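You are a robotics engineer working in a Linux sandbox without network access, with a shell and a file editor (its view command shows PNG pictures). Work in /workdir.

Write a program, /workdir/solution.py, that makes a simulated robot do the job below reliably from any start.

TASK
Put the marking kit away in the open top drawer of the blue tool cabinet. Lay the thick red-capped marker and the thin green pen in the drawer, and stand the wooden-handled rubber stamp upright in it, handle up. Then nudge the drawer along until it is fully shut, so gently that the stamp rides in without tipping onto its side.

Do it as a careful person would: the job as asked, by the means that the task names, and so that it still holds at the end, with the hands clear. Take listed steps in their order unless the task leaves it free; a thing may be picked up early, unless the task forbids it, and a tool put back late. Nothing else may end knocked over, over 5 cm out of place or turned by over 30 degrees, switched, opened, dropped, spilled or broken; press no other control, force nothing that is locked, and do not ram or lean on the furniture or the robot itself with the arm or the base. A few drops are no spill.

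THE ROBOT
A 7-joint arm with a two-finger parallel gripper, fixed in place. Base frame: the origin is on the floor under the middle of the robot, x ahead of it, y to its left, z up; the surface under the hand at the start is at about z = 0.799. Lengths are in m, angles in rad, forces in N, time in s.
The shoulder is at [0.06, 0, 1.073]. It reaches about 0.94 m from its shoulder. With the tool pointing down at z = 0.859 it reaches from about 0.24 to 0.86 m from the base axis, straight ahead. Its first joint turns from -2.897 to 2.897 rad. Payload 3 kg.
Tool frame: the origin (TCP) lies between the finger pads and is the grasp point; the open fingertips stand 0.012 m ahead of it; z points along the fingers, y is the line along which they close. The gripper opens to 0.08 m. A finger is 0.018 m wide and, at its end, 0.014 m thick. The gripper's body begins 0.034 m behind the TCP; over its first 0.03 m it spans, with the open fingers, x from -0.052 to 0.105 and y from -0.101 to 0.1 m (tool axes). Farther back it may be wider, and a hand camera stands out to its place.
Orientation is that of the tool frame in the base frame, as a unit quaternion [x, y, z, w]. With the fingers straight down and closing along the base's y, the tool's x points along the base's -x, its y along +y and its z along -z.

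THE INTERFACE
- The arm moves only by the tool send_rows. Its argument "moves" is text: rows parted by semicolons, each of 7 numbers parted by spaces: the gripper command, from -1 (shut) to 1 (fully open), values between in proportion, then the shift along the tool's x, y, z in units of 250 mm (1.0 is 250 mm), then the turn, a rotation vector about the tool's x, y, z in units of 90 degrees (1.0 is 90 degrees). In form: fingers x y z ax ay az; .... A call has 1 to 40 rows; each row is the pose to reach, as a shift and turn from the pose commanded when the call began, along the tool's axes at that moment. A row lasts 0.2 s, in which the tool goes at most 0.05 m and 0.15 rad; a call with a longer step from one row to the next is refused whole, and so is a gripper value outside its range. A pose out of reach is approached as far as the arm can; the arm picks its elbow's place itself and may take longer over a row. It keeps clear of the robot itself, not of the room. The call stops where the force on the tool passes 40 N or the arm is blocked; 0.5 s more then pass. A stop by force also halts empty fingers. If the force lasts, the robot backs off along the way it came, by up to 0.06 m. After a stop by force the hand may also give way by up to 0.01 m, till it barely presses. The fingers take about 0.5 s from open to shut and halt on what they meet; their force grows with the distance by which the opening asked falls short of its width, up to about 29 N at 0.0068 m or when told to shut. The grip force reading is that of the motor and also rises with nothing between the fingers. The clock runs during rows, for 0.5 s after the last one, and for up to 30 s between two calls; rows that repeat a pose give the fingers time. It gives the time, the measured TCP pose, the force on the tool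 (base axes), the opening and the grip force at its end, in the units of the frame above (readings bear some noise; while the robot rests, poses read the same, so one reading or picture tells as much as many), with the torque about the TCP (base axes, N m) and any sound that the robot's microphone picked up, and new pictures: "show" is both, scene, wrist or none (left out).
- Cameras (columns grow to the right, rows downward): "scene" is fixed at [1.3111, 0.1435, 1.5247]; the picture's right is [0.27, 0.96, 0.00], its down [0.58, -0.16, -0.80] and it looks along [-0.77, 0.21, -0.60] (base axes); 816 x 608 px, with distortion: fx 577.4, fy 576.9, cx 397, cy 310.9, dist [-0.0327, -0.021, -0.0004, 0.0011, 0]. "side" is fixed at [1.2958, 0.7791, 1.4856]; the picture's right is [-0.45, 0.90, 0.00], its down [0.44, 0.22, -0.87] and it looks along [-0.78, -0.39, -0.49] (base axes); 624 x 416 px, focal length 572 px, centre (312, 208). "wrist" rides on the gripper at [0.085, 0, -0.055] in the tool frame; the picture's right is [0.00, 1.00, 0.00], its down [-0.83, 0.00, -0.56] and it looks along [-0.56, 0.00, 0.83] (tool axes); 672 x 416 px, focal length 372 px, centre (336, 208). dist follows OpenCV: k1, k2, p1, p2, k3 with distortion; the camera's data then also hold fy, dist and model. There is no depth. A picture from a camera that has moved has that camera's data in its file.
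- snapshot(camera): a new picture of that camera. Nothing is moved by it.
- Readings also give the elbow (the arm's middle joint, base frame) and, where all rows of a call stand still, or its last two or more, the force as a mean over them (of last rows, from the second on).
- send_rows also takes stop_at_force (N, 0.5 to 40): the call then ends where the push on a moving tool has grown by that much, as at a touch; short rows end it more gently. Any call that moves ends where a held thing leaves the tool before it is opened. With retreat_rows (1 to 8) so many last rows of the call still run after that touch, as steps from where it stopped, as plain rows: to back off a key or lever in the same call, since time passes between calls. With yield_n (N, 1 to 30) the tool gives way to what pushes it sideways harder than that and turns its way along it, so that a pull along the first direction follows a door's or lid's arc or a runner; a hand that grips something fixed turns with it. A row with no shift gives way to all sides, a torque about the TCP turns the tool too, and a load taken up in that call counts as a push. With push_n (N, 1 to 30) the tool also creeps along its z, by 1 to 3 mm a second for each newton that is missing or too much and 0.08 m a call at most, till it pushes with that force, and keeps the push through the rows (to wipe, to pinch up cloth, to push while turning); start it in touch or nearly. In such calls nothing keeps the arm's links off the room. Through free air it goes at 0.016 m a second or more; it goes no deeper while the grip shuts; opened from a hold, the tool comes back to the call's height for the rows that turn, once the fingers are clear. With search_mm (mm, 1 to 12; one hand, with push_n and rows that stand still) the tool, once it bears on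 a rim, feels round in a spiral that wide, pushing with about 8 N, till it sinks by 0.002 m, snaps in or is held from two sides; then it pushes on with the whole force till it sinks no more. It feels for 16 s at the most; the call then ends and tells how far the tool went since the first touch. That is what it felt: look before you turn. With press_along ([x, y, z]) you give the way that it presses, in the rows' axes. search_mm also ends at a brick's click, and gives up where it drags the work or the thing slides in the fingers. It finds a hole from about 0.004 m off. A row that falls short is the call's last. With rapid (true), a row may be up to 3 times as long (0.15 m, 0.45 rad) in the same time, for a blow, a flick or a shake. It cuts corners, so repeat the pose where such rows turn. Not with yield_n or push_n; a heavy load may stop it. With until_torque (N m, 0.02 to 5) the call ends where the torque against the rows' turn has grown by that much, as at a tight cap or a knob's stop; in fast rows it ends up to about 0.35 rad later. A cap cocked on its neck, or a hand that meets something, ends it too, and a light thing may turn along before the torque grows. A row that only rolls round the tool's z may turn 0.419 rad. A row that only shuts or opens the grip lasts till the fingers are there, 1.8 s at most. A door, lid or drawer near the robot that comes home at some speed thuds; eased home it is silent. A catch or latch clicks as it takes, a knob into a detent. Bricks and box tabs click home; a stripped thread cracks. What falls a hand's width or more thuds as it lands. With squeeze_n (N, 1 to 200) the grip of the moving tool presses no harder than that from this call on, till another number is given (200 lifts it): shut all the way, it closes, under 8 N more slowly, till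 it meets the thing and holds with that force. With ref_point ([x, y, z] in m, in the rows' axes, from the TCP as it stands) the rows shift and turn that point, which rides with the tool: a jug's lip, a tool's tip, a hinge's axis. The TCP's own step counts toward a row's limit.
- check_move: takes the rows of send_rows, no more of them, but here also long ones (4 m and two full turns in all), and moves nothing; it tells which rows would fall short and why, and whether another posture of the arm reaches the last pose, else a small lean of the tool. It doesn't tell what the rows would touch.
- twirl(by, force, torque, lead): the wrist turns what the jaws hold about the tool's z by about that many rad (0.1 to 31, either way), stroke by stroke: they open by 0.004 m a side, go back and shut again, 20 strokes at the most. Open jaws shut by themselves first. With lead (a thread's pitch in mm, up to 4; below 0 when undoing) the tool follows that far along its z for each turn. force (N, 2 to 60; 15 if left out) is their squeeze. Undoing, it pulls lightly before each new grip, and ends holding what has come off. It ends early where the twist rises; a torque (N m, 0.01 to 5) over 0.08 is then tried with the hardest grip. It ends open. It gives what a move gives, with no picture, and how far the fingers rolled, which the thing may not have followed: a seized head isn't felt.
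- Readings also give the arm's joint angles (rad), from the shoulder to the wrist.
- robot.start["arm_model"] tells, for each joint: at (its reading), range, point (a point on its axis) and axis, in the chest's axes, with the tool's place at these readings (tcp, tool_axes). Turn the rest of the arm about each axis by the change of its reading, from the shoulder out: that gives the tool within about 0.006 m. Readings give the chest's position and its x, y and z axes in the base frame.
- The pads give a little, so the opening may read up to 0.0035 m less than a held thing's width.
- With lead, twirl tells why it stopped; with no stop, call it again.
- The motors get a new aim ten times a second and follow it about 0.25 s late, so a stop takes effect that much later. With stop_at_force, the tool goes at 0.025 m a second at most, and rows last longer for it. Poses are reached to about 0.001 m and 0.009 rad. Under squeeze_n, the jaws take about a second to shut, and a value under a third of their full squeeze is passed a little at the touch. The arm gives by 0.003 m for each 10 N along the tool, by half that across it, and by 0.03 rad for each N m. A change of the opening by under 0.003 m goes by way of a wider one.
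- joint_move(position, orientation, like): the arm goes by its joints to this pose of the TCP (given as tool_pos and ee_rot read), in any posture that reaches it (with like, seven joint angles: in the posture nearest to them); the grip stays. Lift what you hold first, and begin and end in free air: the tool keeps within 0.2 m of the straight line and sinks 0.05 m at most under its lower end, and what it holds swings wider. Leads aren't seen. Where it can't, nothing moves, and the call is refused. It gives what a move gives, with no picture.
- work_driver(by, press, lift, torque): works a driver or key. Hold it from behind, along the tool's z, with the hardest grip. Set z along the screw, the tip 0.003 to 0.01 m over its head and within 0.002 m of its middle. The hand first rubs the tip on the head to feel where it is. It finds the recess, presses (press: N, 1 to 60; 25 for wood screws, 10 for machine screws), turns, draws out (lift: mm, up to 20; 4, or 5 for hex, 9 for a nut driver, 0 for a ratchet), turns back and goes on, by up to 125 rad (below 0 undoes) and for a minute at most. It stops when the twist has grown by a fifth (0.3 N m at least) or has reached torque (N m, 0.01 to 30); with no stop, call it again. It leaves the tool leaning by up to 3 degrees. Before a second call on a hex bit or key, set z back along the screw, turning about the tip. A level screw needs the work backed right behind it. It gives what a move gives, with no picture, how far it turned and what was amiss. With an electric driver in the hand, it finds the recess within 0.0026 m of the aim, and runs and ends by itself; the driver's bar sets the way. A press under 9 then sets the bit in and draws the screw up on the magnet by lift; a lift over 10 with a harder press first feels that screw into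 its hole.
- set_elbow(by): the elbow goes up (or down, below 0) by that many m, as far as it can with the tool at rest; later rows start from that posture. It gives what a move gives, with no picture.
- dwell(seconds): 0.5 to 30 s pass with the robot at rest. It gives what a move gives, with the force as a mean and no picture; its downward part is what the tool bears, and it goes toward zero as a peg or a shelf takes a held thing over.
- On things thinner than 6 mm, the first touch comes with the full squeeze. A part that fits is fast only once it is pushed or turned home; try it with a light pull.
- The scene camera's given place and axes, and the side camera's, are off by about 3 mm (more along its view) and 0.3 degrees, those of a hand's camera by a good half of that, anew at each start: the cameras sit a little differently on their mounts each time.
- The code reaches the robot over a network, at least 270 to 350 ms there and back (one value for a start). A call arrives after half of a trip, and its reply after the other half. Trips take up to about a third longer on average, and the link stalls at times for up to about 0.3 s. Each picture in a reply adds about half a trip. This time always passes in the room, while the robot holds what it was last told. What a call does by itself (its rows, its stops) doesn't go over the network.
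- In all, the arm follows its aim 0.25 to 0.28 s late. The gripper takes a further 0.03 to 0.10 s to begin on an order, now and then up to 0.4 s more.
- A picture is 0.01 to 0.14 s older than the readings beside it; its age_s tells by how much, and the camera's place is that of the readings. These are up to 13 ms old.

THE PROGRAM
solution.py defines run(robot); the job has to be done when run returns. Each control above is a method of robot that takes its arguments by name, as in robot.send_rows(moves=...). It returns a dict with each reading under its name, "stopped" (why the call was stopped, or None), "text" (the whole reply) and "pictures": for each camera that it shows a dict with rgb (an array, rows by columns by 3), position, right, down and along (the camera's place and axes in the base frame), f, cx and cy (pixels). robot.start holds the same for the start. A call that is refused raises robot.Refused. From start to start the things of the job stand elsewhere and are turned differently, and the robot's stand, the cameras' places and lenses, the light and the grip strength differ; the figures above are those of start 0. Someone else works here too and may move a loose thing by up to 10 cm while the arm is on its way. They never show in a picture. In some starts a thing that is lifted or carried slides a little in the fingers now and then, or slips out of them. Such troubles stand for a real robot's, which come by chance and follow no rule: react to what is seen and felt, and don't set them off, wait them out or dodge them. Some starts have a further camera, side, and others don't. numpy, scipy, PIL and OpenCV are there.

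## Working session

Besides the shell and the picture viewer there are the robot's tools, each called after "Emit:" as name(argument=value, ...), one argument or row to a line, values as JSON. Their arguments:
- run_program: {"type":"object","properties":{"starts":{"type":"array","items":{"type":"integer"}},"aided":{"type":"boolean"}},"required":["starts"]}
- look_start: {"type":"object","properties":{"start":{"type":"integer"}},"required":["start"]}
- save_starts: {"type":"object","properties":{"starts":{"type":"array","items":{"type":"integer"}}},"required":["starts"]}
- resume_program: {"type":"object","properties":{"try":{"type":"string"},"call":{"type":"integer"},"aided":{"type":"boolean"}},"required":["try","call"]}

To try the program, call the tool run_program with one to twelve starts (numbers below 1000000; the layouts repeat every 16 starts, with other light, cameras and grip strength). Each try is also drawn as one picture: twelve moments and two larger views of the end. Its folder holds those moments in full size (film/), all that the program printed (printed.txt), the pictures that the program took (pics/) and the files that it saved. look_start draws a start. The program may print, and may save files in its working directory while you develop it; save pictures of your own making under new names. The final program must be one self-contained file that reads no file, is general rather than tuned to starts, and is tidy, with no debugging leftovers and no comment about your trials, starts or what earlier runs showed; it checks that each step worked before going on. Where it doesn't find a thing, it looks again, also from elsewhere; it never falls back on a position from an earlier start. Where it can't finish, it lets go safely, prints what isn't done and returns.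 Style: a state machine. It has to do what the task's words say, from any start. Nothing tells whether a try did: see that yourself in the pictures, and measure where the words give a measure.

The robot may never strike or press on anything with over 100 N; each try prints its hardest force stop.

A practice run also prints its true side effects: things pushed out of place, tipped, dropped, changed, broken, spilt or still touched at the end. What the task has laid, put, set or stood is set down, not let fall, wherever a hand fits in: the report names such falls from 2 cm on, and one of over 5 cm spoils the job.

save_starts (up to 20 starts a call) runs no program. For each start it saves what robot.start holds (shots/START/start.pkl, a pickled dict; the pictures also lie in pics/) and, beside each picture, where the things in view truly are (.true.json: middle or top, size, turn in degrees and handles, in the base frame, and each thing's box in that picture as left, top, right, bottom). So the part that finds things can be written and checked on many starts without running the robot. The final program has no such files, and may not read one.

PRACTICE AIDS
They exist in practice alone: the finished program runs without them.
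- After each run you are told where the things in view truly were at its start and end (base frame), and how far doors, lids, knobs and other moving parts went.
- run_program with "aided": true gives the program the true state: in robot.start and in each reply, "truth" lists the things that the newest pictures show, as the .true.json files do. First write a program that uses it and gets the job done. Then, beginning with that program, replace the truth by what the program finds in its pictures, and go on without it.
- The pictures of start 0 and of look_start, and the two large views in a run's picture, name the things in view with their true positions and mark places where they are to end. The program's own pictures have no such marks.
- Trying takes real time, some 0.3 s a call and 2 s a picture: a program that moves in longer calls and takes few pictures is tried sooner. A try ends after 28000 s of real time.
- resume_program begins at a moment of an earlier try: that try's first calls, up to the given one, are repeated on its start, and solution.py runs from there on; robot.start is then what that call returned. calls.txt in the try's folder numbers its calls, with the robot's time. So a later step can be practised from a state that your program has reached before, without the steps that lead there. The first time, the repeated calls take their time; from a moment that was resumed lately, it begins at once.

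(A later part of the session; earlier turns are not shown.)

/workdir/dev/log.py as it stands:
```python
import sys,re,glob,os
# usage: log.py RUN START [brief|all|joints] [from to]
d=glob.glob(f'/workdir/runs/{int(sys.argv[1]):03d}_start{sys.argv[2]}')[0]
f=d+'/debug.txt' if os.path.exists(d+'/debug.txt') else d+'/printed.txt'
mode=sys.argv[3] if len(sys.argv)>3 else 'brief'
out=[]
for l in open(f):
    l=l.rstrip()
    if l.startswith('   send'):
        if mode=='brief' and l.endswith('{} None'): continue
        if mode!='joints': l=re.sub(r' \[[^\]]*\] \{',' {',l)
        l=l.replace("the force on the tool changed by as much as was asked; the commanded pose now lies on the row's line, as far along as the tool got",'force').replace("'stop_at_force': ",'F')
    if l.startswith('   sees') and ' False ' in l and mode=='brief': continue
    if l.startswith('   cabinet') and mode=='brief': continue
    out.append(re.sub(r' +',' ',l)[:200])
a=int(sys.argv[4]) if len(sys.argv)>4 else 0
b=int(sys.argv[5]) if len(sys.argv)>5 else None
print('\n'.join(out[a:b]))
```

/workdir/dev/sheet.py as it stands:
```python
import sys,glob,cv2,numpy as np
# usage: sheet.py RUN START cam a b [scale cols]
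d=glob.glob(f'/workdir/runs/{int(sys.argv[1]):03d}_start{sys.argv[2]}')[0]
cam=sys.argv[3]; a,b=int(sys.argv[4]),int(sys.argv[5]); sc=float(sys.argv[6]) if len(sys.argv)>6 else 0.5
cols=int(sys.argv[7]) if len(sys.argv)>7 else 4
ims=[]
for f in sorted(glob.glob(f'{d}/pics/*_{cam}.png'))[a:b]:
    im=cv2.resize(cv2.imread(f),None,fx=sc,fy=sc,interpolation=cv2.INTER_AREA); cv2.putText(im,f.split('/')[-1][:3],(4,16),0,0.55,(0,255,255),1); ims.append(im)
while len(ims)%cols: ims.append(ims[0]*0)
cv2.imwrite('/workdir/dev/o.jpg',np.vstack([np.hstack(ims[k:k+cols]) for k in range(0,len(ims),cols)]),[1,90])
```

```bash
        self.go(viewpoints(self.room, points, self.arm.stance, shunned))
        self.arm.fingers(FULL_OPENING)

    def stretch_of(self, surface, across):
        """Points all over a stretch of the top or of the drawer."""
        _, (front, back), (height, _) = self.cabinet.surfaces()[surface]
        along = np.linspace(front, back, 7) if surface == "top" else np.linspace(front + 0.03, back - 0.04, 7)
        return self.cabinet.frame.outward(grid(np.linspace(*across, 7), along, [height]))

    def choices(self, shape):
        """Things and where to take them, so as to get on with that one; the most direct first."""
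        yield shape, "drawer"
        if self.things[shape].rest > 0:
            yield shape, "top"
        room, start = self.room, self.arm.stance
        others = [other for other in self.things if other is not shape]
        for blockers in (*([other] for other in others), others):
            if plan_grip(room.without(*blockers), shape, start, "drawer"):
                for other in blockers:
                    yield other, self.things[other].surface
                    yield other, "drawer"

    def check_place(self, cameras=()):
        """Make sure that the thing to be gripped and the others are still where they were."""
        before = dict(self.things)
        self.look(cameras)
        for shape, known in before.items():
            if shape not in self.things or apart(shape, self.things[shape], known) > 0.012:
                raise Setback(f"the {shape.name} is not where it was")

    def check_hold(self):
        if not self.is_holding():
            raise Setback(f"the {self.held.shape.name} is no longer in the fingers")

    def is_holding(self):
        return self.held is not None and self.arm.opening == 0 and self.arm.width > 0.4 * self.held.shape.width

    def lower(self, surface):
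        """Lower the held thing till it is felt to touch. Returns how far above the expected height that was."""
        arm = self.arm
        height = landing_height(arm.tool.axes, self.held, self.cabinet.surfaces()[surface][2][0])
        for force in (3, 6):
            arm.feel(lifted(arm.stance, height - 0.012 - arm.stance[2]), 0.006, force)
            self.check_hold()
            if arm.stance[2] < height + 0.006:
                break
        return arm.stance[2] - height

    def let_go(self, surface):
        arm, (shape, frame) = self.arm, self.held
        resting = Frame(arm.tool.carrying(frame).place, levelled(arm.tool.axes, self.held) @ frame.axes)
        resting.place[2] = self.cabinet.surfaces()[surface][2][0] + shape.rests[0][1]
        self.things[shape] = Sighting(resting, surface, 0, 0.3)
        if surface == "drawer":
            self.laid.add(shape)
        arm.fingers(release_opening(shape), 0.004)
        self.held = None
        arm.withdraw()

    # ----- the states

    def do_locate(self):
        arm = self.arm
        views = {camera: arm.view(camera, None if self.views else arm.robot.start) for camera in (*self.fixed_cameras, "wrist")}
        self.views += views.values()
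        cabinet = Cabinet.find(self.views)
        openings = [opening for opening in map(cabinet.drawer_opening, self.views) if opening is not None] if cabinet else []
        if not openings:
            if not self.may_try("turns", 3):
                print("no cabinet with an open drawer is to be seen")
                return State.GIVE_UP
            joint = LAST_JOINT_MIDDLE + 1.6 * (2 - self.tries["turns"])
            arm.glide(lifted(arm.stance, 0.03) + [0, 0, 0, arm.last_joint - joint, 0, 0])
            return State.LOCATE
        self.cabinet, cabinet.opening = cabinet, float(np.median(openings))
        for camera in self.fixed_cameras:
            self.look_from_afar(camera, views[camera], KIT)
        return State.SURVEY

    def do_survey(self):
        across = [self.cabinet.frame.inward(seen.frame.place)[0] for seen in self.things.values() if seen.surface == "top"]
        middle = np.clip(np.mean(across or [0.0]), 0.17 - HALF_WIDTH, HALF_WIDTH - 0.17)
        self.aim_at(self.stretch_of("top", (middle - 0.17, middle + 0.17)))
        self.look()
        return State.CHOOSE

    def do_choose(self):
        if self.unsighted():
            self.sought = self.unsighted()[0]
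            return State.SEARCH
        todo = [shape for shape in KIT if not self.is_stowed(shape) and shape not in self.abandoned]
        if not todo:
            return State.GIVE_UP if self.abandoned else State.INSPECT
        for shape, destination in self.choices(todo[0]):
            if self.tries[shape] < self.MOST_GRIPS:
                grip = plan_grip(self.room, shape, self.arm.stance, destination, self.failed_grips)
                if grip:
                    self.move = Move(shape, self.things[shape], grip, destination)
                    return State.APPROACH
        if self.may_try(("second look", todo[0]), 2):
            self.things[todo[0]] = self.things[todo[0]]._replace(distance=self.NEAR)
        elif self.rests_in_drawer(todo[0]):
            print(f"the {todo[0].name} is left in the drawer as it fell")
            self.laid.add(todo[0])
        else:
            print(f"there is no way to grip the {todo[0].name}")
            self.abandoned.add(todo[0])
        return State.CHOOSE

    def do_search(self):
        shape, looks = self.sought, self.looks[self.sought]
        hint = self.things.get(shape)
        if hint:
            points = hint.frame.outward(shape.anchor) + grid([-0.08, 0, 0.08], [-0.08, 0, 0.08], [0])
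        else:
            points = self.stretch_of(*self.SEARCH_AREAS[len(looks) % len(self.SEARCH_AREAS)])
        self.aim_at(points, looks)
        self.things.pop(shape, None)
        self.look(self.fixed_cameras)
        looks.append(self.arm.stance)
        if self.is_sighted(shape):
            looks.clear()
        elif len(looks) >= self.MOST_LOOKS:
            print(f"the {shape.name} is nowhere to be seen")
            self.abandoned.add(shape)
        return State.CHOOSE

    def do_approach(self):
        shape = self.move.shape
        if not self.go([within_reach(backed(self.move.grip.stance, HOVER))]):
            raise Setback(f"there is no way to the {shape.name}")
        self.arm.fingers(FULL_OPENING)
        self.look(self.fixed_cameras[:1])
        before, state = self.move, self.do_choose()
        same = state is State.APPROACH and self.move.shape is shape and apart(shape, self.move.seen, before.seen) < 0.02
        return State.GRIP if same else state

    def do_grip(self):
        arm, shape, grip = self.arm, self.move.shape, self.move.grip
        if not self.go([within_reach(backed(grip.stance, HOVER))]):
            raise Setback(f"there is no way to the {shape.name}")
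        self.tries[shape] += 1
        self.failed_grips.append(grip.stance)
        arm.fingers(grip.opening)
        arm.glide(within_reach(backed(grip.stance, 0.045)), 0.08)
        self.check_place(self.fixed_cameras[:1])
        close = backed(grip.stance, 0.008)
        if arm.feel(close, 0.02, 5) and np.linalg.norm((arm.stance - close)[:3]) > 0.004:
            raise Setback("the hand met something on the way down")
        self.check_place()
        arm.feel(lifted(grip.stance, -0.003) if grip.on_surface else grip.stance, 0.006, 3)
        miss = frame_of(grip.stance).inward(arm.tool.place)
        arm.fingers(0.0, 0.005)
        if not 0.6 * shape.width < arm.width < shape.width + 0.008:
            raise Setback(f"the fingers did not close on the {shape.name}")
        self.held = Held(shape, grip.held.frame._replace(place=grip.held.frame.place - miss * [1, 0, 1]))
        self.failed_grips.pop()
        self.laid.discard(shape)
        del self.things[shape]
        arm.rise(0.025, 0.06)
        return State.CARRY

    def do_carry(self):
        self.check_hold()
        for destination in (self.move.destination, self.move.seen.surface):
            route = carry_route(self.room, self.held, self.arm.stance, destination)
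            if route:
                self.move = self.move._replace(destination=destination)
                for stance in route:
                    self.arm.glide(stance, 0.15)
                    self.check_hold()
                return State.SET_DOWN
        raise Setback(f"there is no way to carry the {self.held.shape.name}")

    def do_set_down(self):
        arm, (shape, frame) = self.arm, self.held
        if shape.stands:
            seen = fit_held(arm.view("wrist"), shape, arm.tool, frame)
            if seen and (seen.axes @ shape.axis) @ (frame.axes @ shape.axis) < np.cos(0.11) and self.may_try("levelling", 6):
                self.held = Held(shape, seen)
                return State.CARRY
        self.lower(self.move.destination)
        self.let_go(self.move.destination)
        if shape not in self.look()[1]:
            self.things[shape] = self.things.get(shape, self.move.seen)._replace(distance=self.NEAR)
        return State.CHOOSE

    def do_inspect(self):
        across = [self.cabinet.frame.inward(seen.frame.place)[0] for seen in self.things.values()]
        self.aim_at(self.stretch_of("drawer", (min(across) - 0.05, max(across) + 0.05)))
        view, shown = self.look()
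        self.cabinet.opening = self.cabinet.drawer_opening(view) or self.cabinet.opening
        if shown != set(KIT) and self.may_try("inspections", 1):
            for shape in self.things.keys() - shown:
                self.things[shape] = self.things[shape]._replace(distance=self.NEAR)
        self.closing = not self.unsighted() and all(map(self.is_stowed, KIT))
        return State.NUDGE if self.closing else State.CHOOSE

    def do_nudge(self):
        """Touch the handle softly, walk the drawer in at an even pace, and creep up to its stop."""
        arm, cabinet = self.arm, self.cabinet
        if not self.may_try("nudges", self.MOST_NUDGES):
            return State.GIVE_UP
        inward = np.append(cabinet.frame.axes[:, 1], np.zeros(3))
        arm.fingers(0.0)
        if not self.go(stance - self.RUN_UP * inward for stance in nudges(self.room, arm.stance)):
            raise Setback("there is no way to the drawer's handle")
        home = arm.stance + (self.RUN_UP + cabinet.opening) * inward
        for gap, speed in ((cabinet.opening - 0.015, 0.008), (0.025, 0.025), (-0.015, 0.006)):
            goal = home - gap * inward
            if (goal - arm.stance) @ inward > 0.002 and arm.feel(goal, speed, 6 + 4 * self.tries["nudges"]):
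                break
        cabinet.opening = max((home - arm.stance) @ inward, 0.0)
        self.felt_home = cabinet.opening < self.SHUT_WITHIN
        arm.glide(arm.stance - 0.04 * inward, 0.06)
        arm.rise(0.12, 0.15)
        return State.CONFIRM

    def do_confirm(self):
        cabinet = self.cabinet
        self.aim_at(cabinet.frame.outward(grid([-0.12, 0, 0.12], np.array([-0.08, 0.02]) - cabinet.opening, [HANDLE_Z])))
        view = self.arm.view("wrist")
        cabinet.add_marks(view)
        cabinet.settle()
        opening = cabinet.drawer_opening(view)
        self.shut = self.felt_home and (opening is None or opening < self.SHUT_WITHIN)
        if self.shut:
            return State.END
        cabinet.opening = max(cabinet.opening, opening or 0.0)
        return State.NUDGE

    def do_recover(self):
        arm = self.arm
        if self.cabinet is None:
            return State.LOCATE
        if self.is_holding():
            arm.rise(0.03, 0.06)
            return State.CARRY
        self.held = None
        arm.fingers(max(arm.opening, 0.04), 0.01)
        arm.withdraw()
        if self.closing:
            return State.CONFIRM
        self.look(self.fixed_cameras)
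        return State.CHOOSE

    def do_give_up(self):
        if self.is_holding():
            surface = "top" if self.cabinet.frame.inward(self.arm.tool.place)[1] > 0 else "drawer"
            self.lower(surface)
            self.let_go(surface)
        else:
            self.arm.withdraw()
        return State.END


def run(robot):
    Job(robot).run()
EOF
sed -i 's/^import copy$/import collections\nimport copy/' src/a_head.py
cat > dev/debug_tail.py <<'EOF'


# ---- DEV ONLY
import time as _time
_dbg = open("debug.txt", "w")
def _log(*a):
    _dbg.write(" ".join(str(x) for x in a) + "\n"); _dbg.flush()
_print = print
def print(*a):
    _log("PRINT", *a); _print(*[str(x)[:70] for x in a])
_N = {'marker': 'marker pen', 'pen': 'pen', 'stamp': 'rubber stamp'}
_truth = {}
_calls = [0]
def _wrap_robot(robot):
    class R:
        start = robot.start; Refused = robot.Refused
        def __getattr__(self, name):
            f = getattr(robot, name)
            def g(**k):
                r = f(**k); _calls[0] += 1
                if name == 'snapshot':
                    _truth.clear()
                for t in r.get('truth') or []:
                    _truth[t['name']] = t
                if name != 'snapshot':
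                    o = {a: b for a, b in k.items() if a != 'moves'}
                    heard = [l for l in r['text'].split('\n') if l.startswith('heard')]
                    _log("   send", f"#{_calls[0]}", r["t"], k.get('moves', '').count(';') + 1 if name == 'send_rows' else name, r["tool_pos"], r["ft_force"], r["grip_width"], r["gripper_force"], r["joint angles"], o, r["stopped"], *heard)
                return r
            return g
    return R()
def _patch_state(name):
    f = getattr(Job, name)
    def g(self):
        t = _time.process_time()
        _log(name[3:].upper(), f"#{_calls[0]}", self.sought.name if name == 'do_search' else (self.move.shape.name + '>' + self.move.destination if self.move and name in ('do_approach', 'do_grip', 'do_carry', 'do_set_down') else ''))
        if name == 'do_grip':
            _log("   grip", np.round(self.move.grip.stance, 3), round(self.move.grip.opening, 3), np.round(self.move.grip.held.frame.place, 3))
        try:
            return f(self)
        finally:
            if _time.process_time() - t > 4: _log("   cpu", name, round(_time.process_time() - t, 1))
    setattr(Job, name, g)
for _n in [n for n in dir(Job) if n.startswith('do_')]:
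    _patch_state(_n)
_look = Job.look
def _look2(self, cameras=()):
    view, shown = _look(self, cameras)
    for shape in KIT:
        seen = self.things.get(shape)
        if seen is None:
            _log("   sees", shape.name, "NONE"); continue
        t = _truth.get(_N[shape.name]); err = ''
        if t:
            c = seen.frame.outward([0, 0, -0.025] if shape.stands else [0, 0, 0])
            err = f"err {np.linalg.norm((c - t['centre'])[:2]) * 1000:.0f}mm tilt {t.get('tilt')}"
        _log("   sees", shape.name, shape in shown, seen.surface, seen.rest, np.round(seen.frame.place, 4), round(np.degrees(np.arctan2(seen.frame.axes[1, 0], seen.frame.axes[0, 0]))), round(seen.distance, 2), np.round(match(view, shape, seen.frame)[1:], 2), err)
    _log("   cabinet", np.round(self.cabinet.stand, 4), self.cabinet.drawer_opening(view), len(self.cabinet.cloth))
    return view, shown
Job.look = _look2
_lower = Job.lower
def _lower2(self, surface):
    r = _lower(self, surface); _log("   touch", round(r, 4)); return r
Job.lower = _lower2
_fit_held = fit_held
def fit_held(view, shape, tool, expected):
    r = _fit_held(view, shape, tool, expected)
    _log("   held fit", None if r is None else (np.round(r.place - expected.place, 4), np.round(Rotation.from_matrix(r.axes @ expected.axes.T).as_rotvec(), 2), np.round(match(view, shape, tool.carrying(r))[1:], 2)), np.round(match(view, shape, tool.carrying(expected))[1:], 2))
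    return r
_opening = Cabinet.drawer_opening
_confirm = Job.do_confirm
def _confirm2(self):
    felt = self.cabinet.opening
    def op(c, v):
        r = _opening(c, v); _log("   confirm felt", round(felt, 4), "seen", r); return r
    Cabinet.drawer_opening = op
    try: return _confirm(self)
    finally: Cabinet.drawer_opening = _opening
Job.do_confirm = _confirm2
def run(robot):
    Job(_wrap_robot(robot)).run()
EOF
cat > build.sh <<'EOF'
# sh build.sh [extra dev files...]
cd /workdir && cat src/a_head.py src/b_vision.py src/c_plan.py src/d_job.py "$@" > solution.py && python3 -m py_compile solution.py
EOF
sh build.sh dev/debug_tail.py; python3 -m pyflakes solution.py 2>&1 | head
```

```text
1.16.1
[[inf inf inf]
 [inf inf inf]]
python3.13: No module named pyflakes
```

Emit:
run_program(
  starts=[2,5,14,9],
  aided=true,
)

```text
start 2: the program ran to its end; ended at 229 s after 91 calls; force stops 0; side effects: none; picture: runs/005_start2/film.png
truly, at the start (base frame, m): marker pen middle [0.292, 0.614, 0.969], turned -105.0 degrees; top tool cabinet drawer inside top [0.4, 0.349, 0.799], turned 0.0 degrees; pen middle [0.093, 0.627, 0.965], turned -84.0 degrees; rubber stamp middle [0.29, 0.846, 0.999], turned -91.0 degrees; top tool cabinet drawer middle [0.4, 0.249, 0.841], slid to 0.36 (shut 0.0, open 0.375)
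truly, at the end (base frame, m): marker pen middle [0.551, 0.676, 0.808], turned -90.0 degrees; pen middle [0.459, 0.706, 0.804], turned -90.0 degrees; rubber stamp middle [0.342, 0.706, 0.838], turned -60.0 degrees; top tool cabinet drawer middle [0.4, 0.609, 0.841], slid to -0.0 (shut 0.0, open 0.375); polishing cloth middle [0.43, 0.72, 0.961]; lab beaker middle [0.63, 0.654, 1.007], turned 90.0 degrees; measuring jug middle [0.61, 0.8, 1.032], turned 90.0 degrees; second tool cabinet drawer middle [0.4, 0.609, 0.694], slid to 0.0 (shut 0.0, open 0.375)
truly, parts that move: top tool cabinet drawer slides from 0 (shut) to 375 (open) mm: 360 at the start, -0 to 360 on the way, -0 at the end; second tool cabinet drawer slides from 0 (shut) to 375 (open) mm: 0 at the start, 0 to 0 on the way, 0 at the end; third tool cabinet drawer slides from 0 (shut) to 375 (open) mm: 0 at the start, 0 to 0 on the way, 0 at the end
The kit is put away and the drawer is shut.

start 5: the program ran to its end; ended at 219 s after 92 calls; force stops 0; side effects: stamp tipped; picture: runs/005_start5/film.png
truly, at the start (base frame, m): marker pen middle [0.784, 0.445, 0.969], turned 36.0 degrees; top tool cabinet drawer inside top [0.636, 0.141, 0.799], turned -45.0 degrees; pen middle [0.69, 0.563, 0.965], turned -117.0 degrees; rubber stamp middle [0.692, 0.386, 0.999], turned -35.0 degrees; top tool cabinet drawer middle [0.565, 0.07, 0.841], slid to 0.36 (shut 0.0, open 0.375)
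truly, at the end (base frame, m): marker pen middle [0.498, 0.229, 0.807], turned -100.0 degrees; top tool cabinet drawer inside top [0.636, 0.141, 0.799], turned -45.0 degrees; pen middle [0.655, 0.117, 0.804], turned -90.0 degrees; rubber stamp middle [0.519, 0.288, 0.821], turned 54.0 degrees; top tool cabinet drawer middle [0.565, 0.07, 0.841], slid to 0.36 (shut 0.0, open 0.375); polishing cloth middle [0.92, 0.381, 0.961]
truly, parts that move: top tool cabinet drawer slides from 0 (shut) to 375 (open) mm: 360 at the start, 360 to 360 on the way, 360 at the end; second tool cabinet drawer slides from 0 (shut) to 375 (open) mm: 0 at the start, 0 to 0 on the way, 0 at the end
carry: the move was stopped in row 9: the held thing left the tool; th
there is no way to grip the stamp
Not done: the stamp is not put away; the drawer is not shut.

start 14: the program ran to its end; ended at 355 s after 172 calls; force stops 0; side effects: none; picture: runs/005_start14/film.png
truly, at the start (base frame, m): marker pen middle [0.49, 0.796, 0.969], turned 76.0 degrees; top tool cabinet drawer inside top [0.6, 0.349, 0.799], turned 0.0 degrees; pen middle [0.465, 0.538, 0.965], turned -176.0 degrees; rubber stamp middle [0.412, 0.718, 0.999], turned 13.0 degrees; top tool cabinet drawer middle [0.6, 0.249, 0.841], slid to 0.36 (shut 0.0, open 0.375); parts bin middle [-0.23, 0.69, 1.293], turned 0.0 degrees
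truly, at the end (base frame, m): marker pen middle [0.663, 0.732, 0.808], turned 90.0 degrees; pen middle [0.572, 0.676, 0.804], turned 89.0 degrees; rubber stamp middle [0.48, 0.678, 0.838], turned 89.0 degrees; top tool cabinet drawer middle [0.6, 0.609, 0.841], slid to -0.0 (shut 0.0, open 0.375); polishing cloth middle [0.631, 0.72, 0.961]; lab beaker middle [0.803, 0.61, 1.007], turned 90.0 degrees; measuring jug middle [0.81, 0.8, 1.032], turned 90.0 degrees; second tool cabinet drawer middle [0.6, 0.609, 0.694], slid to 0.0 (shut 0.0, open 0.375)
truly, parts that move: top tool cabinet drawer slides from 0 (shut) to 375 (open) mm: 360 at the start, -0 to 360 on the way, -0 at the end; second tool cabinet drawer slides from 0 (shut) to 375 (open) mm: 0 at the start, 0 to 0 on the way, 0 at the end; third tool cabinet drawer slides from 0 (shut) to 375 (open) mm: 0 at the start, 0 to 0 on the way, 0 at the end
grip: the marker is not where it was
grip: the marker is not where it was
grip: the marker is not where it was
The kit is put away and the drawer is shut.

start 9: the program ran to its end; ended at 305 s after 131 calls; force stops 0; side effects: none; picture: runs/005_start9/film.png
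truly, at the start (base frame, m): marker pen middle [0.284, 0.753, 0.969], turned -84.0 degrees; top tool cabinet drawer inside top [0.4, 0.349, 0.799], turned 0.0 degrees; pen middle [0.334, 0.518, 0.965], turned -165.0 degrees; rubber stamp middle [0.247, 0.894, 0.999], turned -36.0 degrees; top tool cabinet drawer middle [0.4, 0.249, 0.841], slid to 0.36 (shut 0.0, open 0.375)
truly, at the end (base frame, m): marker pen middle [0.58, 0.678, 0.807], turned -90.0 degrees; pen middle [0.488, 0.68, 0.803], turned -92.0 degrees; rubber stamp middle [0.249, 0.678, 0.838], turned 90.0 degrees; top tool cabinet drawer middle [0.4, 0.609, 0.841], slid to -0.0 (shut 0.0, open 0.375); polishing cloth middle [0.431, 0.72, 0.961]; lab beaker middle [0.691, 0.61, 1.007], turned 90.0 degrees; measuring jug middle [0.61, 0.8, 1.032], turned 90.0 degrees; second tool cabinet drawer middle [0.4, 0.609, 0.694], slid to 0.0 (shut 0.0, open 0.375)
truly, parts that move: top tool cabinet drawer slides from 0 (shut) to 375 (open) mm: 360 at the start, -0 to 360 on the way, -0 at the end; second tool cabinet drawer slides from 0 (shut) to 375 (open) mm: 0 at the start, 0 to 0 on the way, 0 at the end; third tool cabinet drawer slides from 0 (shut) to 375 (open) mm: 0 at the start, 0 to 0 on the way, 0 at the end
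grip: the marker is not where it was
set_down: the marker is no longer in the fingers
The kit is put away and the drawer is shut.
```

```bash
cd /workdir && python3 dev/log.py 5 5 all | cut -c1-170 | tail -42; python3 dev/sheet.py 5 5 wrist 11 23 0.6 4
```

```text
RECOVER #71
 send #72 172.1 5 [0.7613, 0.0549, 0.9977] [-0.1, 0.3, -0.1] 0.04 0.0 {} None
 send #73 174.3 7 [0.7612, 0.0544, 1.0432] [-0.4, -0.3, 0.8] 0.04 0.0 {} None
 send #74 176.5 6 [0.7615, 0.0538, 1.1027] [-0.4, -0.6, -0.2] 0.04 0.1 {} None
 send #75 178.2 3 [0.7614, 0.0542, 1.103] [0.4, -0.3, 0.3] 0.08 0.0 {} None
 sees marker False drawer 0 [0.524 0.2037 0.808 ] -136 0.44 [0. 0.33] err 36mm tilt 54
 sees pen True drawer 0 [0.6557 0.1173 0.804 ] -90 0.39 [0.95 0.89] err 1mm tilt 0
 sees stamp False drawer 1 [0.4979 0.2936 0.8125] -120 1.01 [0. 0.19] err 7mm tilt 78
 cabinet [0.7338 0.2388 5.4965] None 1557
CHOOSE #78
SEARCH #78 stamp
 send #79 184.3 14 [0.5348, 0.2784, 1.0654] [0.3, 1.1, -0.3] 0.08 0.2 {} None
 send #80 186.3 5 [0.5353, 0.2768, 0.9741] [1.0, -0.2, -0.2] 0.08 0.0 {} None
 sees marker True drawer 0 [0.4991 0.2279 0.808 ] -101 0.26 [0.94 0.96] err 2mm tilt 54
 sees pen False drawer 0 [0.6557 0.1173 0.804 ] -90 0.39 [0.63 0.28] err 1mm tilt 0
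 sees stamp True drawer 1 [0.5041 0.3047 0.8125] -129 0.24 [0.96 1. ] err 5mm tilt 78
 cabinet [0.7338 0.2388 5.4965] None 1557
CHOOSE #83
 cpu do_choose 5.2
CHOOSE #83
SEARCH #83 stamp
 send #84 195.7 2 [0.538, 0.2837, 0.9727] [-0.4, -0.4, 0.2] 0.08 0.1 {} None
 sees marker True drawer 0 [0.4991 0.2279 0.808 ] -101 0.26 [0.94 0.95] err 2mm tilt 54
 sees pen False drawer 0 [0.6557 0.1173 0.804 ] -90 0.39 [0.66 0.31] err 1mm tilt 0
 sees stamp True drawer 1 [0.5027 0.304 0.8125] -127 0.24 [0.96 1. ] err 4mm tilt 78
 cabinet [0.7338 0.2388 5.4965] None 1557
CHOOSE #87
 cpu do_choose 6.5
CHOOSE #87
SEARCH #87 stamp
 sees marker True drawer 0 [0.4991 0.2279 0.808 ] -101 0.26 [0.94 0.95] err 2mm tilt 54
 sees pen False drawer 0 [0.6557 0.1173 0.804 ] -90 0.39 [0.66 0.3 ] err 1mm tilt 0
 sees stamp True drawer 1 [0.5028 0.3031 0.8125] -128 0.24 [0.96 1. ] err 3mm tilt 78
 cabinet [0.7338 0.2388 5.4965] None 1557
CHOOSE #90
PRINT there is no way to grip the stamp
 cpu do_choose 6.4
CHOOSE #90
GIVE_UP #90
 send #91 216.4 7 [0.5468, 0.2832, 1.0169] [-0.4, -0.2, 0.0] 0.08 0.0 {} None
 send #92 218.5 6 [0.548, 0.2834, 1.0779] [0.5, 0.2, 1.0] 0.08 0.1 {} None
PRINT Not done: the stamp is not put away; the drawer is not shut.
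```

View /workdir/dev/o.jpg

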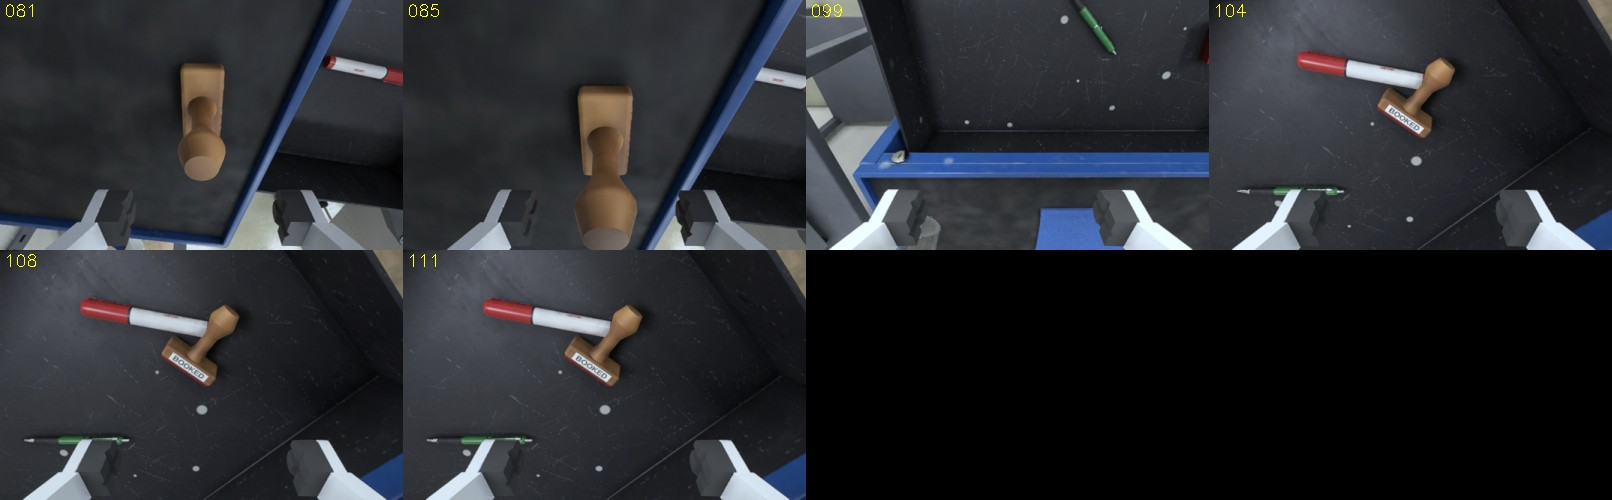

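```bash
cd /workdir && python3 dev/log.py 5 5 all | cut -c1-150 | tail -62 | head -20; echo =====; python3 dev/log.py 5 14 brief | cut -c1-140 | grep -v "send\|CHOOSE" | head -75
```

```text
 send #59 138.9 2 [0.6876, 0.3868, 1.1119] [0.4, -0.7, 0.6] 0.0799 0.0 {} None
 send #60 140.4 2 [0.6878, 0.3865, 1.1119] [-0.2, -0.1, 0.0] 0.066 0.1 {} None
 send #61 142.5 6 [0.6881, 0.3868, 1.0658] [-0.1, -0.5, 0.5] 0.066 0.0 {} None
 sees marker True drawer 0 [0.524 0.2037 0.808 ] -136 0.44 [0.95 0.88] err 3mm tilt 0
 sees pen False drawer 0 [0.6547 0.1213 0.804 ] -90 0.21 [0. 0.] err 4mm tilt 0
 sees stamp True top 0 [0.6883 0.3867 1.024 ] 146 0.16 [0.99 1. ] err 4mm tilt 0
 cabinet [0.7333 0.2388 5.4949] None 1561
 send #64 148.1 10 [0.6885, 0.3873, 1.0284] [0.5, -0.4, 0.1] 0.066 0.0 {F5} None
 sees marker True drawer 0 [0.524 0.2037 0.808 ] -136 0.44 [0.7 0.67] err 3mm tilt 0
 sees pen False drawer 0 [0.6547 0.1213 0.804 ] -90 0.21 [0. 0.] err 4mm tilt 0
 sees stamp True top 0 [0.6882 0.3865 1.024 ] 146 0.13 [0.91 1. ] err 4mm tilt 0
 cabinet [0.7332 0.2387 5.4948] None 1561
 send #66 152.0 7 [0.6881, 0.3866, 1.0211] [0.0, 0.5, -0.2] 0.066 0.0 {F3} None
 send #67 156.1 14 [0.688, 0.3863, 1.0211] [0.0, 0.2, 0.1] 0.0251 39.7 {} None
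 send #68 157.9 5 [0.6879, 0.3864, 1.0456] [-0.2, 0.0, -0.5] 0.0251 40.0 {} None
CARRY #68 stamp>drawer
 send #69 160.3 6 [0.6878, 0.3866, 1.1306] [0.2, 0.2, -0.8] 0.0251 39.9 {} None
 send #70 167.2 30 [0.7607, 0.0541, 1.1305] [-1.4, -0.3, 0.4] 0.0251 39.9 {} None
 send #71 169.8 14 [0.7615, 0.0549, 0.9968] [0.4, -0.7, -3.7] 0.0 31.4 {} stopped in row 9: the held thing left the tool; the commanded pose is now th
PRINT carry: the move was stopped in row 9: the held thing left the tool; the commanded pose is now the measured one
=====
LOCATE #0
SURVEY #0
 sees marker True top 0 [0.4868 0.7945 0.969 ] 77 0.53 [0.95 0.97] err 3mm tilt 0
 sees pen True top 0 [0.4658 0.5352 0.965 ] -177 0.46 [0.89 1. ] err 3mm tilt 0
 sees stamp True top 0 [0.4105 0.7171 1.024 ] 15 0.41 [0.95 1. ] err 2mm tilt 0
APPROACH #2 stamp>top
 sees marker True top 0 [0.4868 0.7945 0.969 ] 77 0.53 [0.89 0.65] err 3mm tilt 0
 sees stamp True top 0 [0.4125 0.7174 1.024 ] 13 0.19 [0.96 1. ] err 1mm tilt 0
GRIP #5 stamp>top
 grip [ 0.413 0.718 1.021 0.409 -0. -0.262] 0.066 [ 0. 0. -0.003]
 sees marker True top 0 [0.4868 0.7945 0.969 ] 77 0.53 [0.9 0.51] err 3mm tilt 0
 sees stamp True top 0 [0.4123 0.7176 1.024 ] 14 0.15 [0.94 1. ] err 0mm tilt 0
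 sees marker True top 0 [0.4868 0.7945 0.969 ] 77 0.53 [0.82 0.45] err 3mm tilt 0
 sees stamp True top 0 [0.413 0.7179 1.024 ] 13 0.12 [0.89 1. ] err 1mm tilt 0
CARRY #15 stamp>top
SET_DOWN #16 stamp>top
 held fit (array([-0.006 , 0. , 0.0075]), array([ 0. , 0.12, -0. ]), array([0.98, 0.93])) [0.94 0.85]
CARRY #17 stamp>top
SET_DOWN #20 stamp>top
 held fit (array([ 0.002 , 0. , -0.0015]), array([-0. , -0.04, 0. ]), array([0.97, 0.92])) [0.97 0.93]
 touch -0.001
 sees marker True top 0 [0.4892 0.7981 0.969 ] 77 0.38 [0.95 1. ] err 2mm tilt 0
 sees stamp True top 0 [0.3478 0.6562 1.024 ] 90 0.2 [0.97 1. ] err 1mm tilt 0
APPROACH #27 marker>drawer
 sees marker True top 0 [0.4893 0.797 0.969 ] 76 0.26 [0.93 1. ] err 1mm tilt 0
GRIP #31 marker>drawer
 grip [ 0.477 0.749 0.976 1.321 -0. -0.436] 0.039 [-0.042 -0. 0.027]
 sees marker True top 0 [0.489 0.796 0.969] 76 0.22 [0.9 1. ] err 1mm tilt 0
 sees marker True top 0 [0.488 0.7921 0.969 ] 76 0.2 [0.86 1. ] err 4mm tilt 0
CARRY #41 marker>drawer
SET_DOWN #44 marker>drawer
 touch -0.0002
 sees marker True drawer 0 [0.6623 0.3725 0.808 ] 90 0.25 [0.94 1. ] err 1mm tilt 0
APPROACH #50 pen>drawer
 sees marker True top 0 [0.4578 0.4587 0.969 ] 17 0.21 [0.79 0.92] err 223mm tilt 0
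 sees pen True top 0 [0.4667 0.5363 0.965 ] -177 0.19 [0.91 1. ] err 2mm tilt 0
APPROACH #54 marker>drawer
 sees marker True drawer 0 [0.6611 0.371 0.808 ] 90 0.45 [0.94 1. ] err 2mm tilt 0
 sees pen True top 0 [0.4686 0.5362 0.965 ] -177 0.24 [0.9 1. ] err 4mm tilt 0
APPROACH #57 pen>drawer
 sees marker True drawer 0 [0.6611 0.369 0.808 ] 90 0.43 [0.9 1. ] err 4mm tilt 0
 sees pen True top 0 [0.466 0.5364 0.965 ] -176 0.18 [0.9 1. ] err 2mm tilt 0
GRIP #61 pen>drawer
 grip [ 0.466 0.536 0.973 0.075 -0. 0. ] 0.032 [0. 0. 0.008]
 sees marker True drawer 0 [0.6613 0.3676 0.808 ] 90 0.4 [0.81 1. ] err 5mm tilt 0
 sees pen True top 0 [0.468 0.5365 0.965 ] -176 0.15 [0.89 1. ] err 3mm tilt 0
 sees marker True drawer 0 [0.4705 0.3689 0.808 ] -11 0.43 [0.7 0.91] err 193mm tilt 0
 sees pen True top 0 [0.4684 0.5368 0.965 ] -176 0.12 [0.91 0.92] err 4mm tilt 0
PRINT grip: the marker is not where it was
RECOVER #69
 sees marker True drawer 0 [0.6618 0.3687 0.808 ] 90 0.45 [0.9 1. ] err 4mm tilt 0
 sees pen True top 0 [0.4664 0.536 0.965 ] -177 0.21 [0.91 1. ] err 2mm tilt 0
APPROACH #76 pen>drawer
 sees marker True drawer 0 [0.6616 0.3681 0.808 ] 90 0.42 [0.9 1. ] err 4mm tilt 0
 sees pen True top 0 [0.4664 0.536 0.965 ] -177 0.21 [0.92 0.82] err 2mm tilt 0
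GRIP #79 pen>drawer
 grip [ 0.49 0.537 0.973 0.06 -0. 0. ] 0.032 [0.024 0. 0.008]
 sees marker True drawer 0 [0.6618 0.3668 0.808 ] 91 0.39 [0.78 1. ] err 5mm tilt 0
 sees pen True top 0 [0.4664 0.536 0.965 ] -177 0.21 [0.87 0.78] err 2mm tilt 0
 sees marker True drawer 0 [0.4964 0.3609 0.808 ] 0 0.41 [0.72 0.93] err 167mm tilt 0
 sees pen True top 0 [0.4664 0.536 0.965 ] -177 0.21 [0.86 0.74] err 2mm tilt 0
PRINT grip: the marker is not where it was
RECOVER #85
 sees marker True drawer 0 [0.6613 0.3688 0.808 ] 90 0.44 [0.9 1. ] err 4mm tilt 0
 sees pen True top 0 [0.4664 0.536 0.965 ] -177 0.21 [0.92 0.84] err 2mm tilt 0
APPROACH #92 pen>drawer
 sees marker True drawer 0 [0.6623 0.3678 0.808 ] 90 0.41 [0.9 1. ] err 4mm tilt 0
 sees pen True top 0 [0.4664 0.536 0.965 ] -177 0.21 [0.93 0.81] err 2mm tilt 0
GRIP #95 pen>drawer
 grip [ 0.514 0.539 0.973 0.06 -0. 0. ] 0.032 [ 0.048 -0. 0.008]
 sees marker True drawer 0 [0.6615 0.3668 0.808 ] 91 0.37 [0.76 1. ] err 5mm tilt 0
 sees pen True top 0 [0.4664 0.536 0.965 ] -177 0.21 [0.9 0.8] err 2mm tilt 0
 sees marker True drawer 0 [0.5197 0.3617 0.808 ] -10 0.4 [0.7 0.92] err 144mm tilt 0
 sees pen True top 0 [0.5074 0.5396 0.965 ] 4 0.08 [0.88 1. ] err 42mm tilt 0
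PRINT grip: the marker is not where it was
```

```bash
cd /workdir && python3 dev/sheet.py 5 14 wrist 11 23 0.6 4
```

```text
(no output)
```

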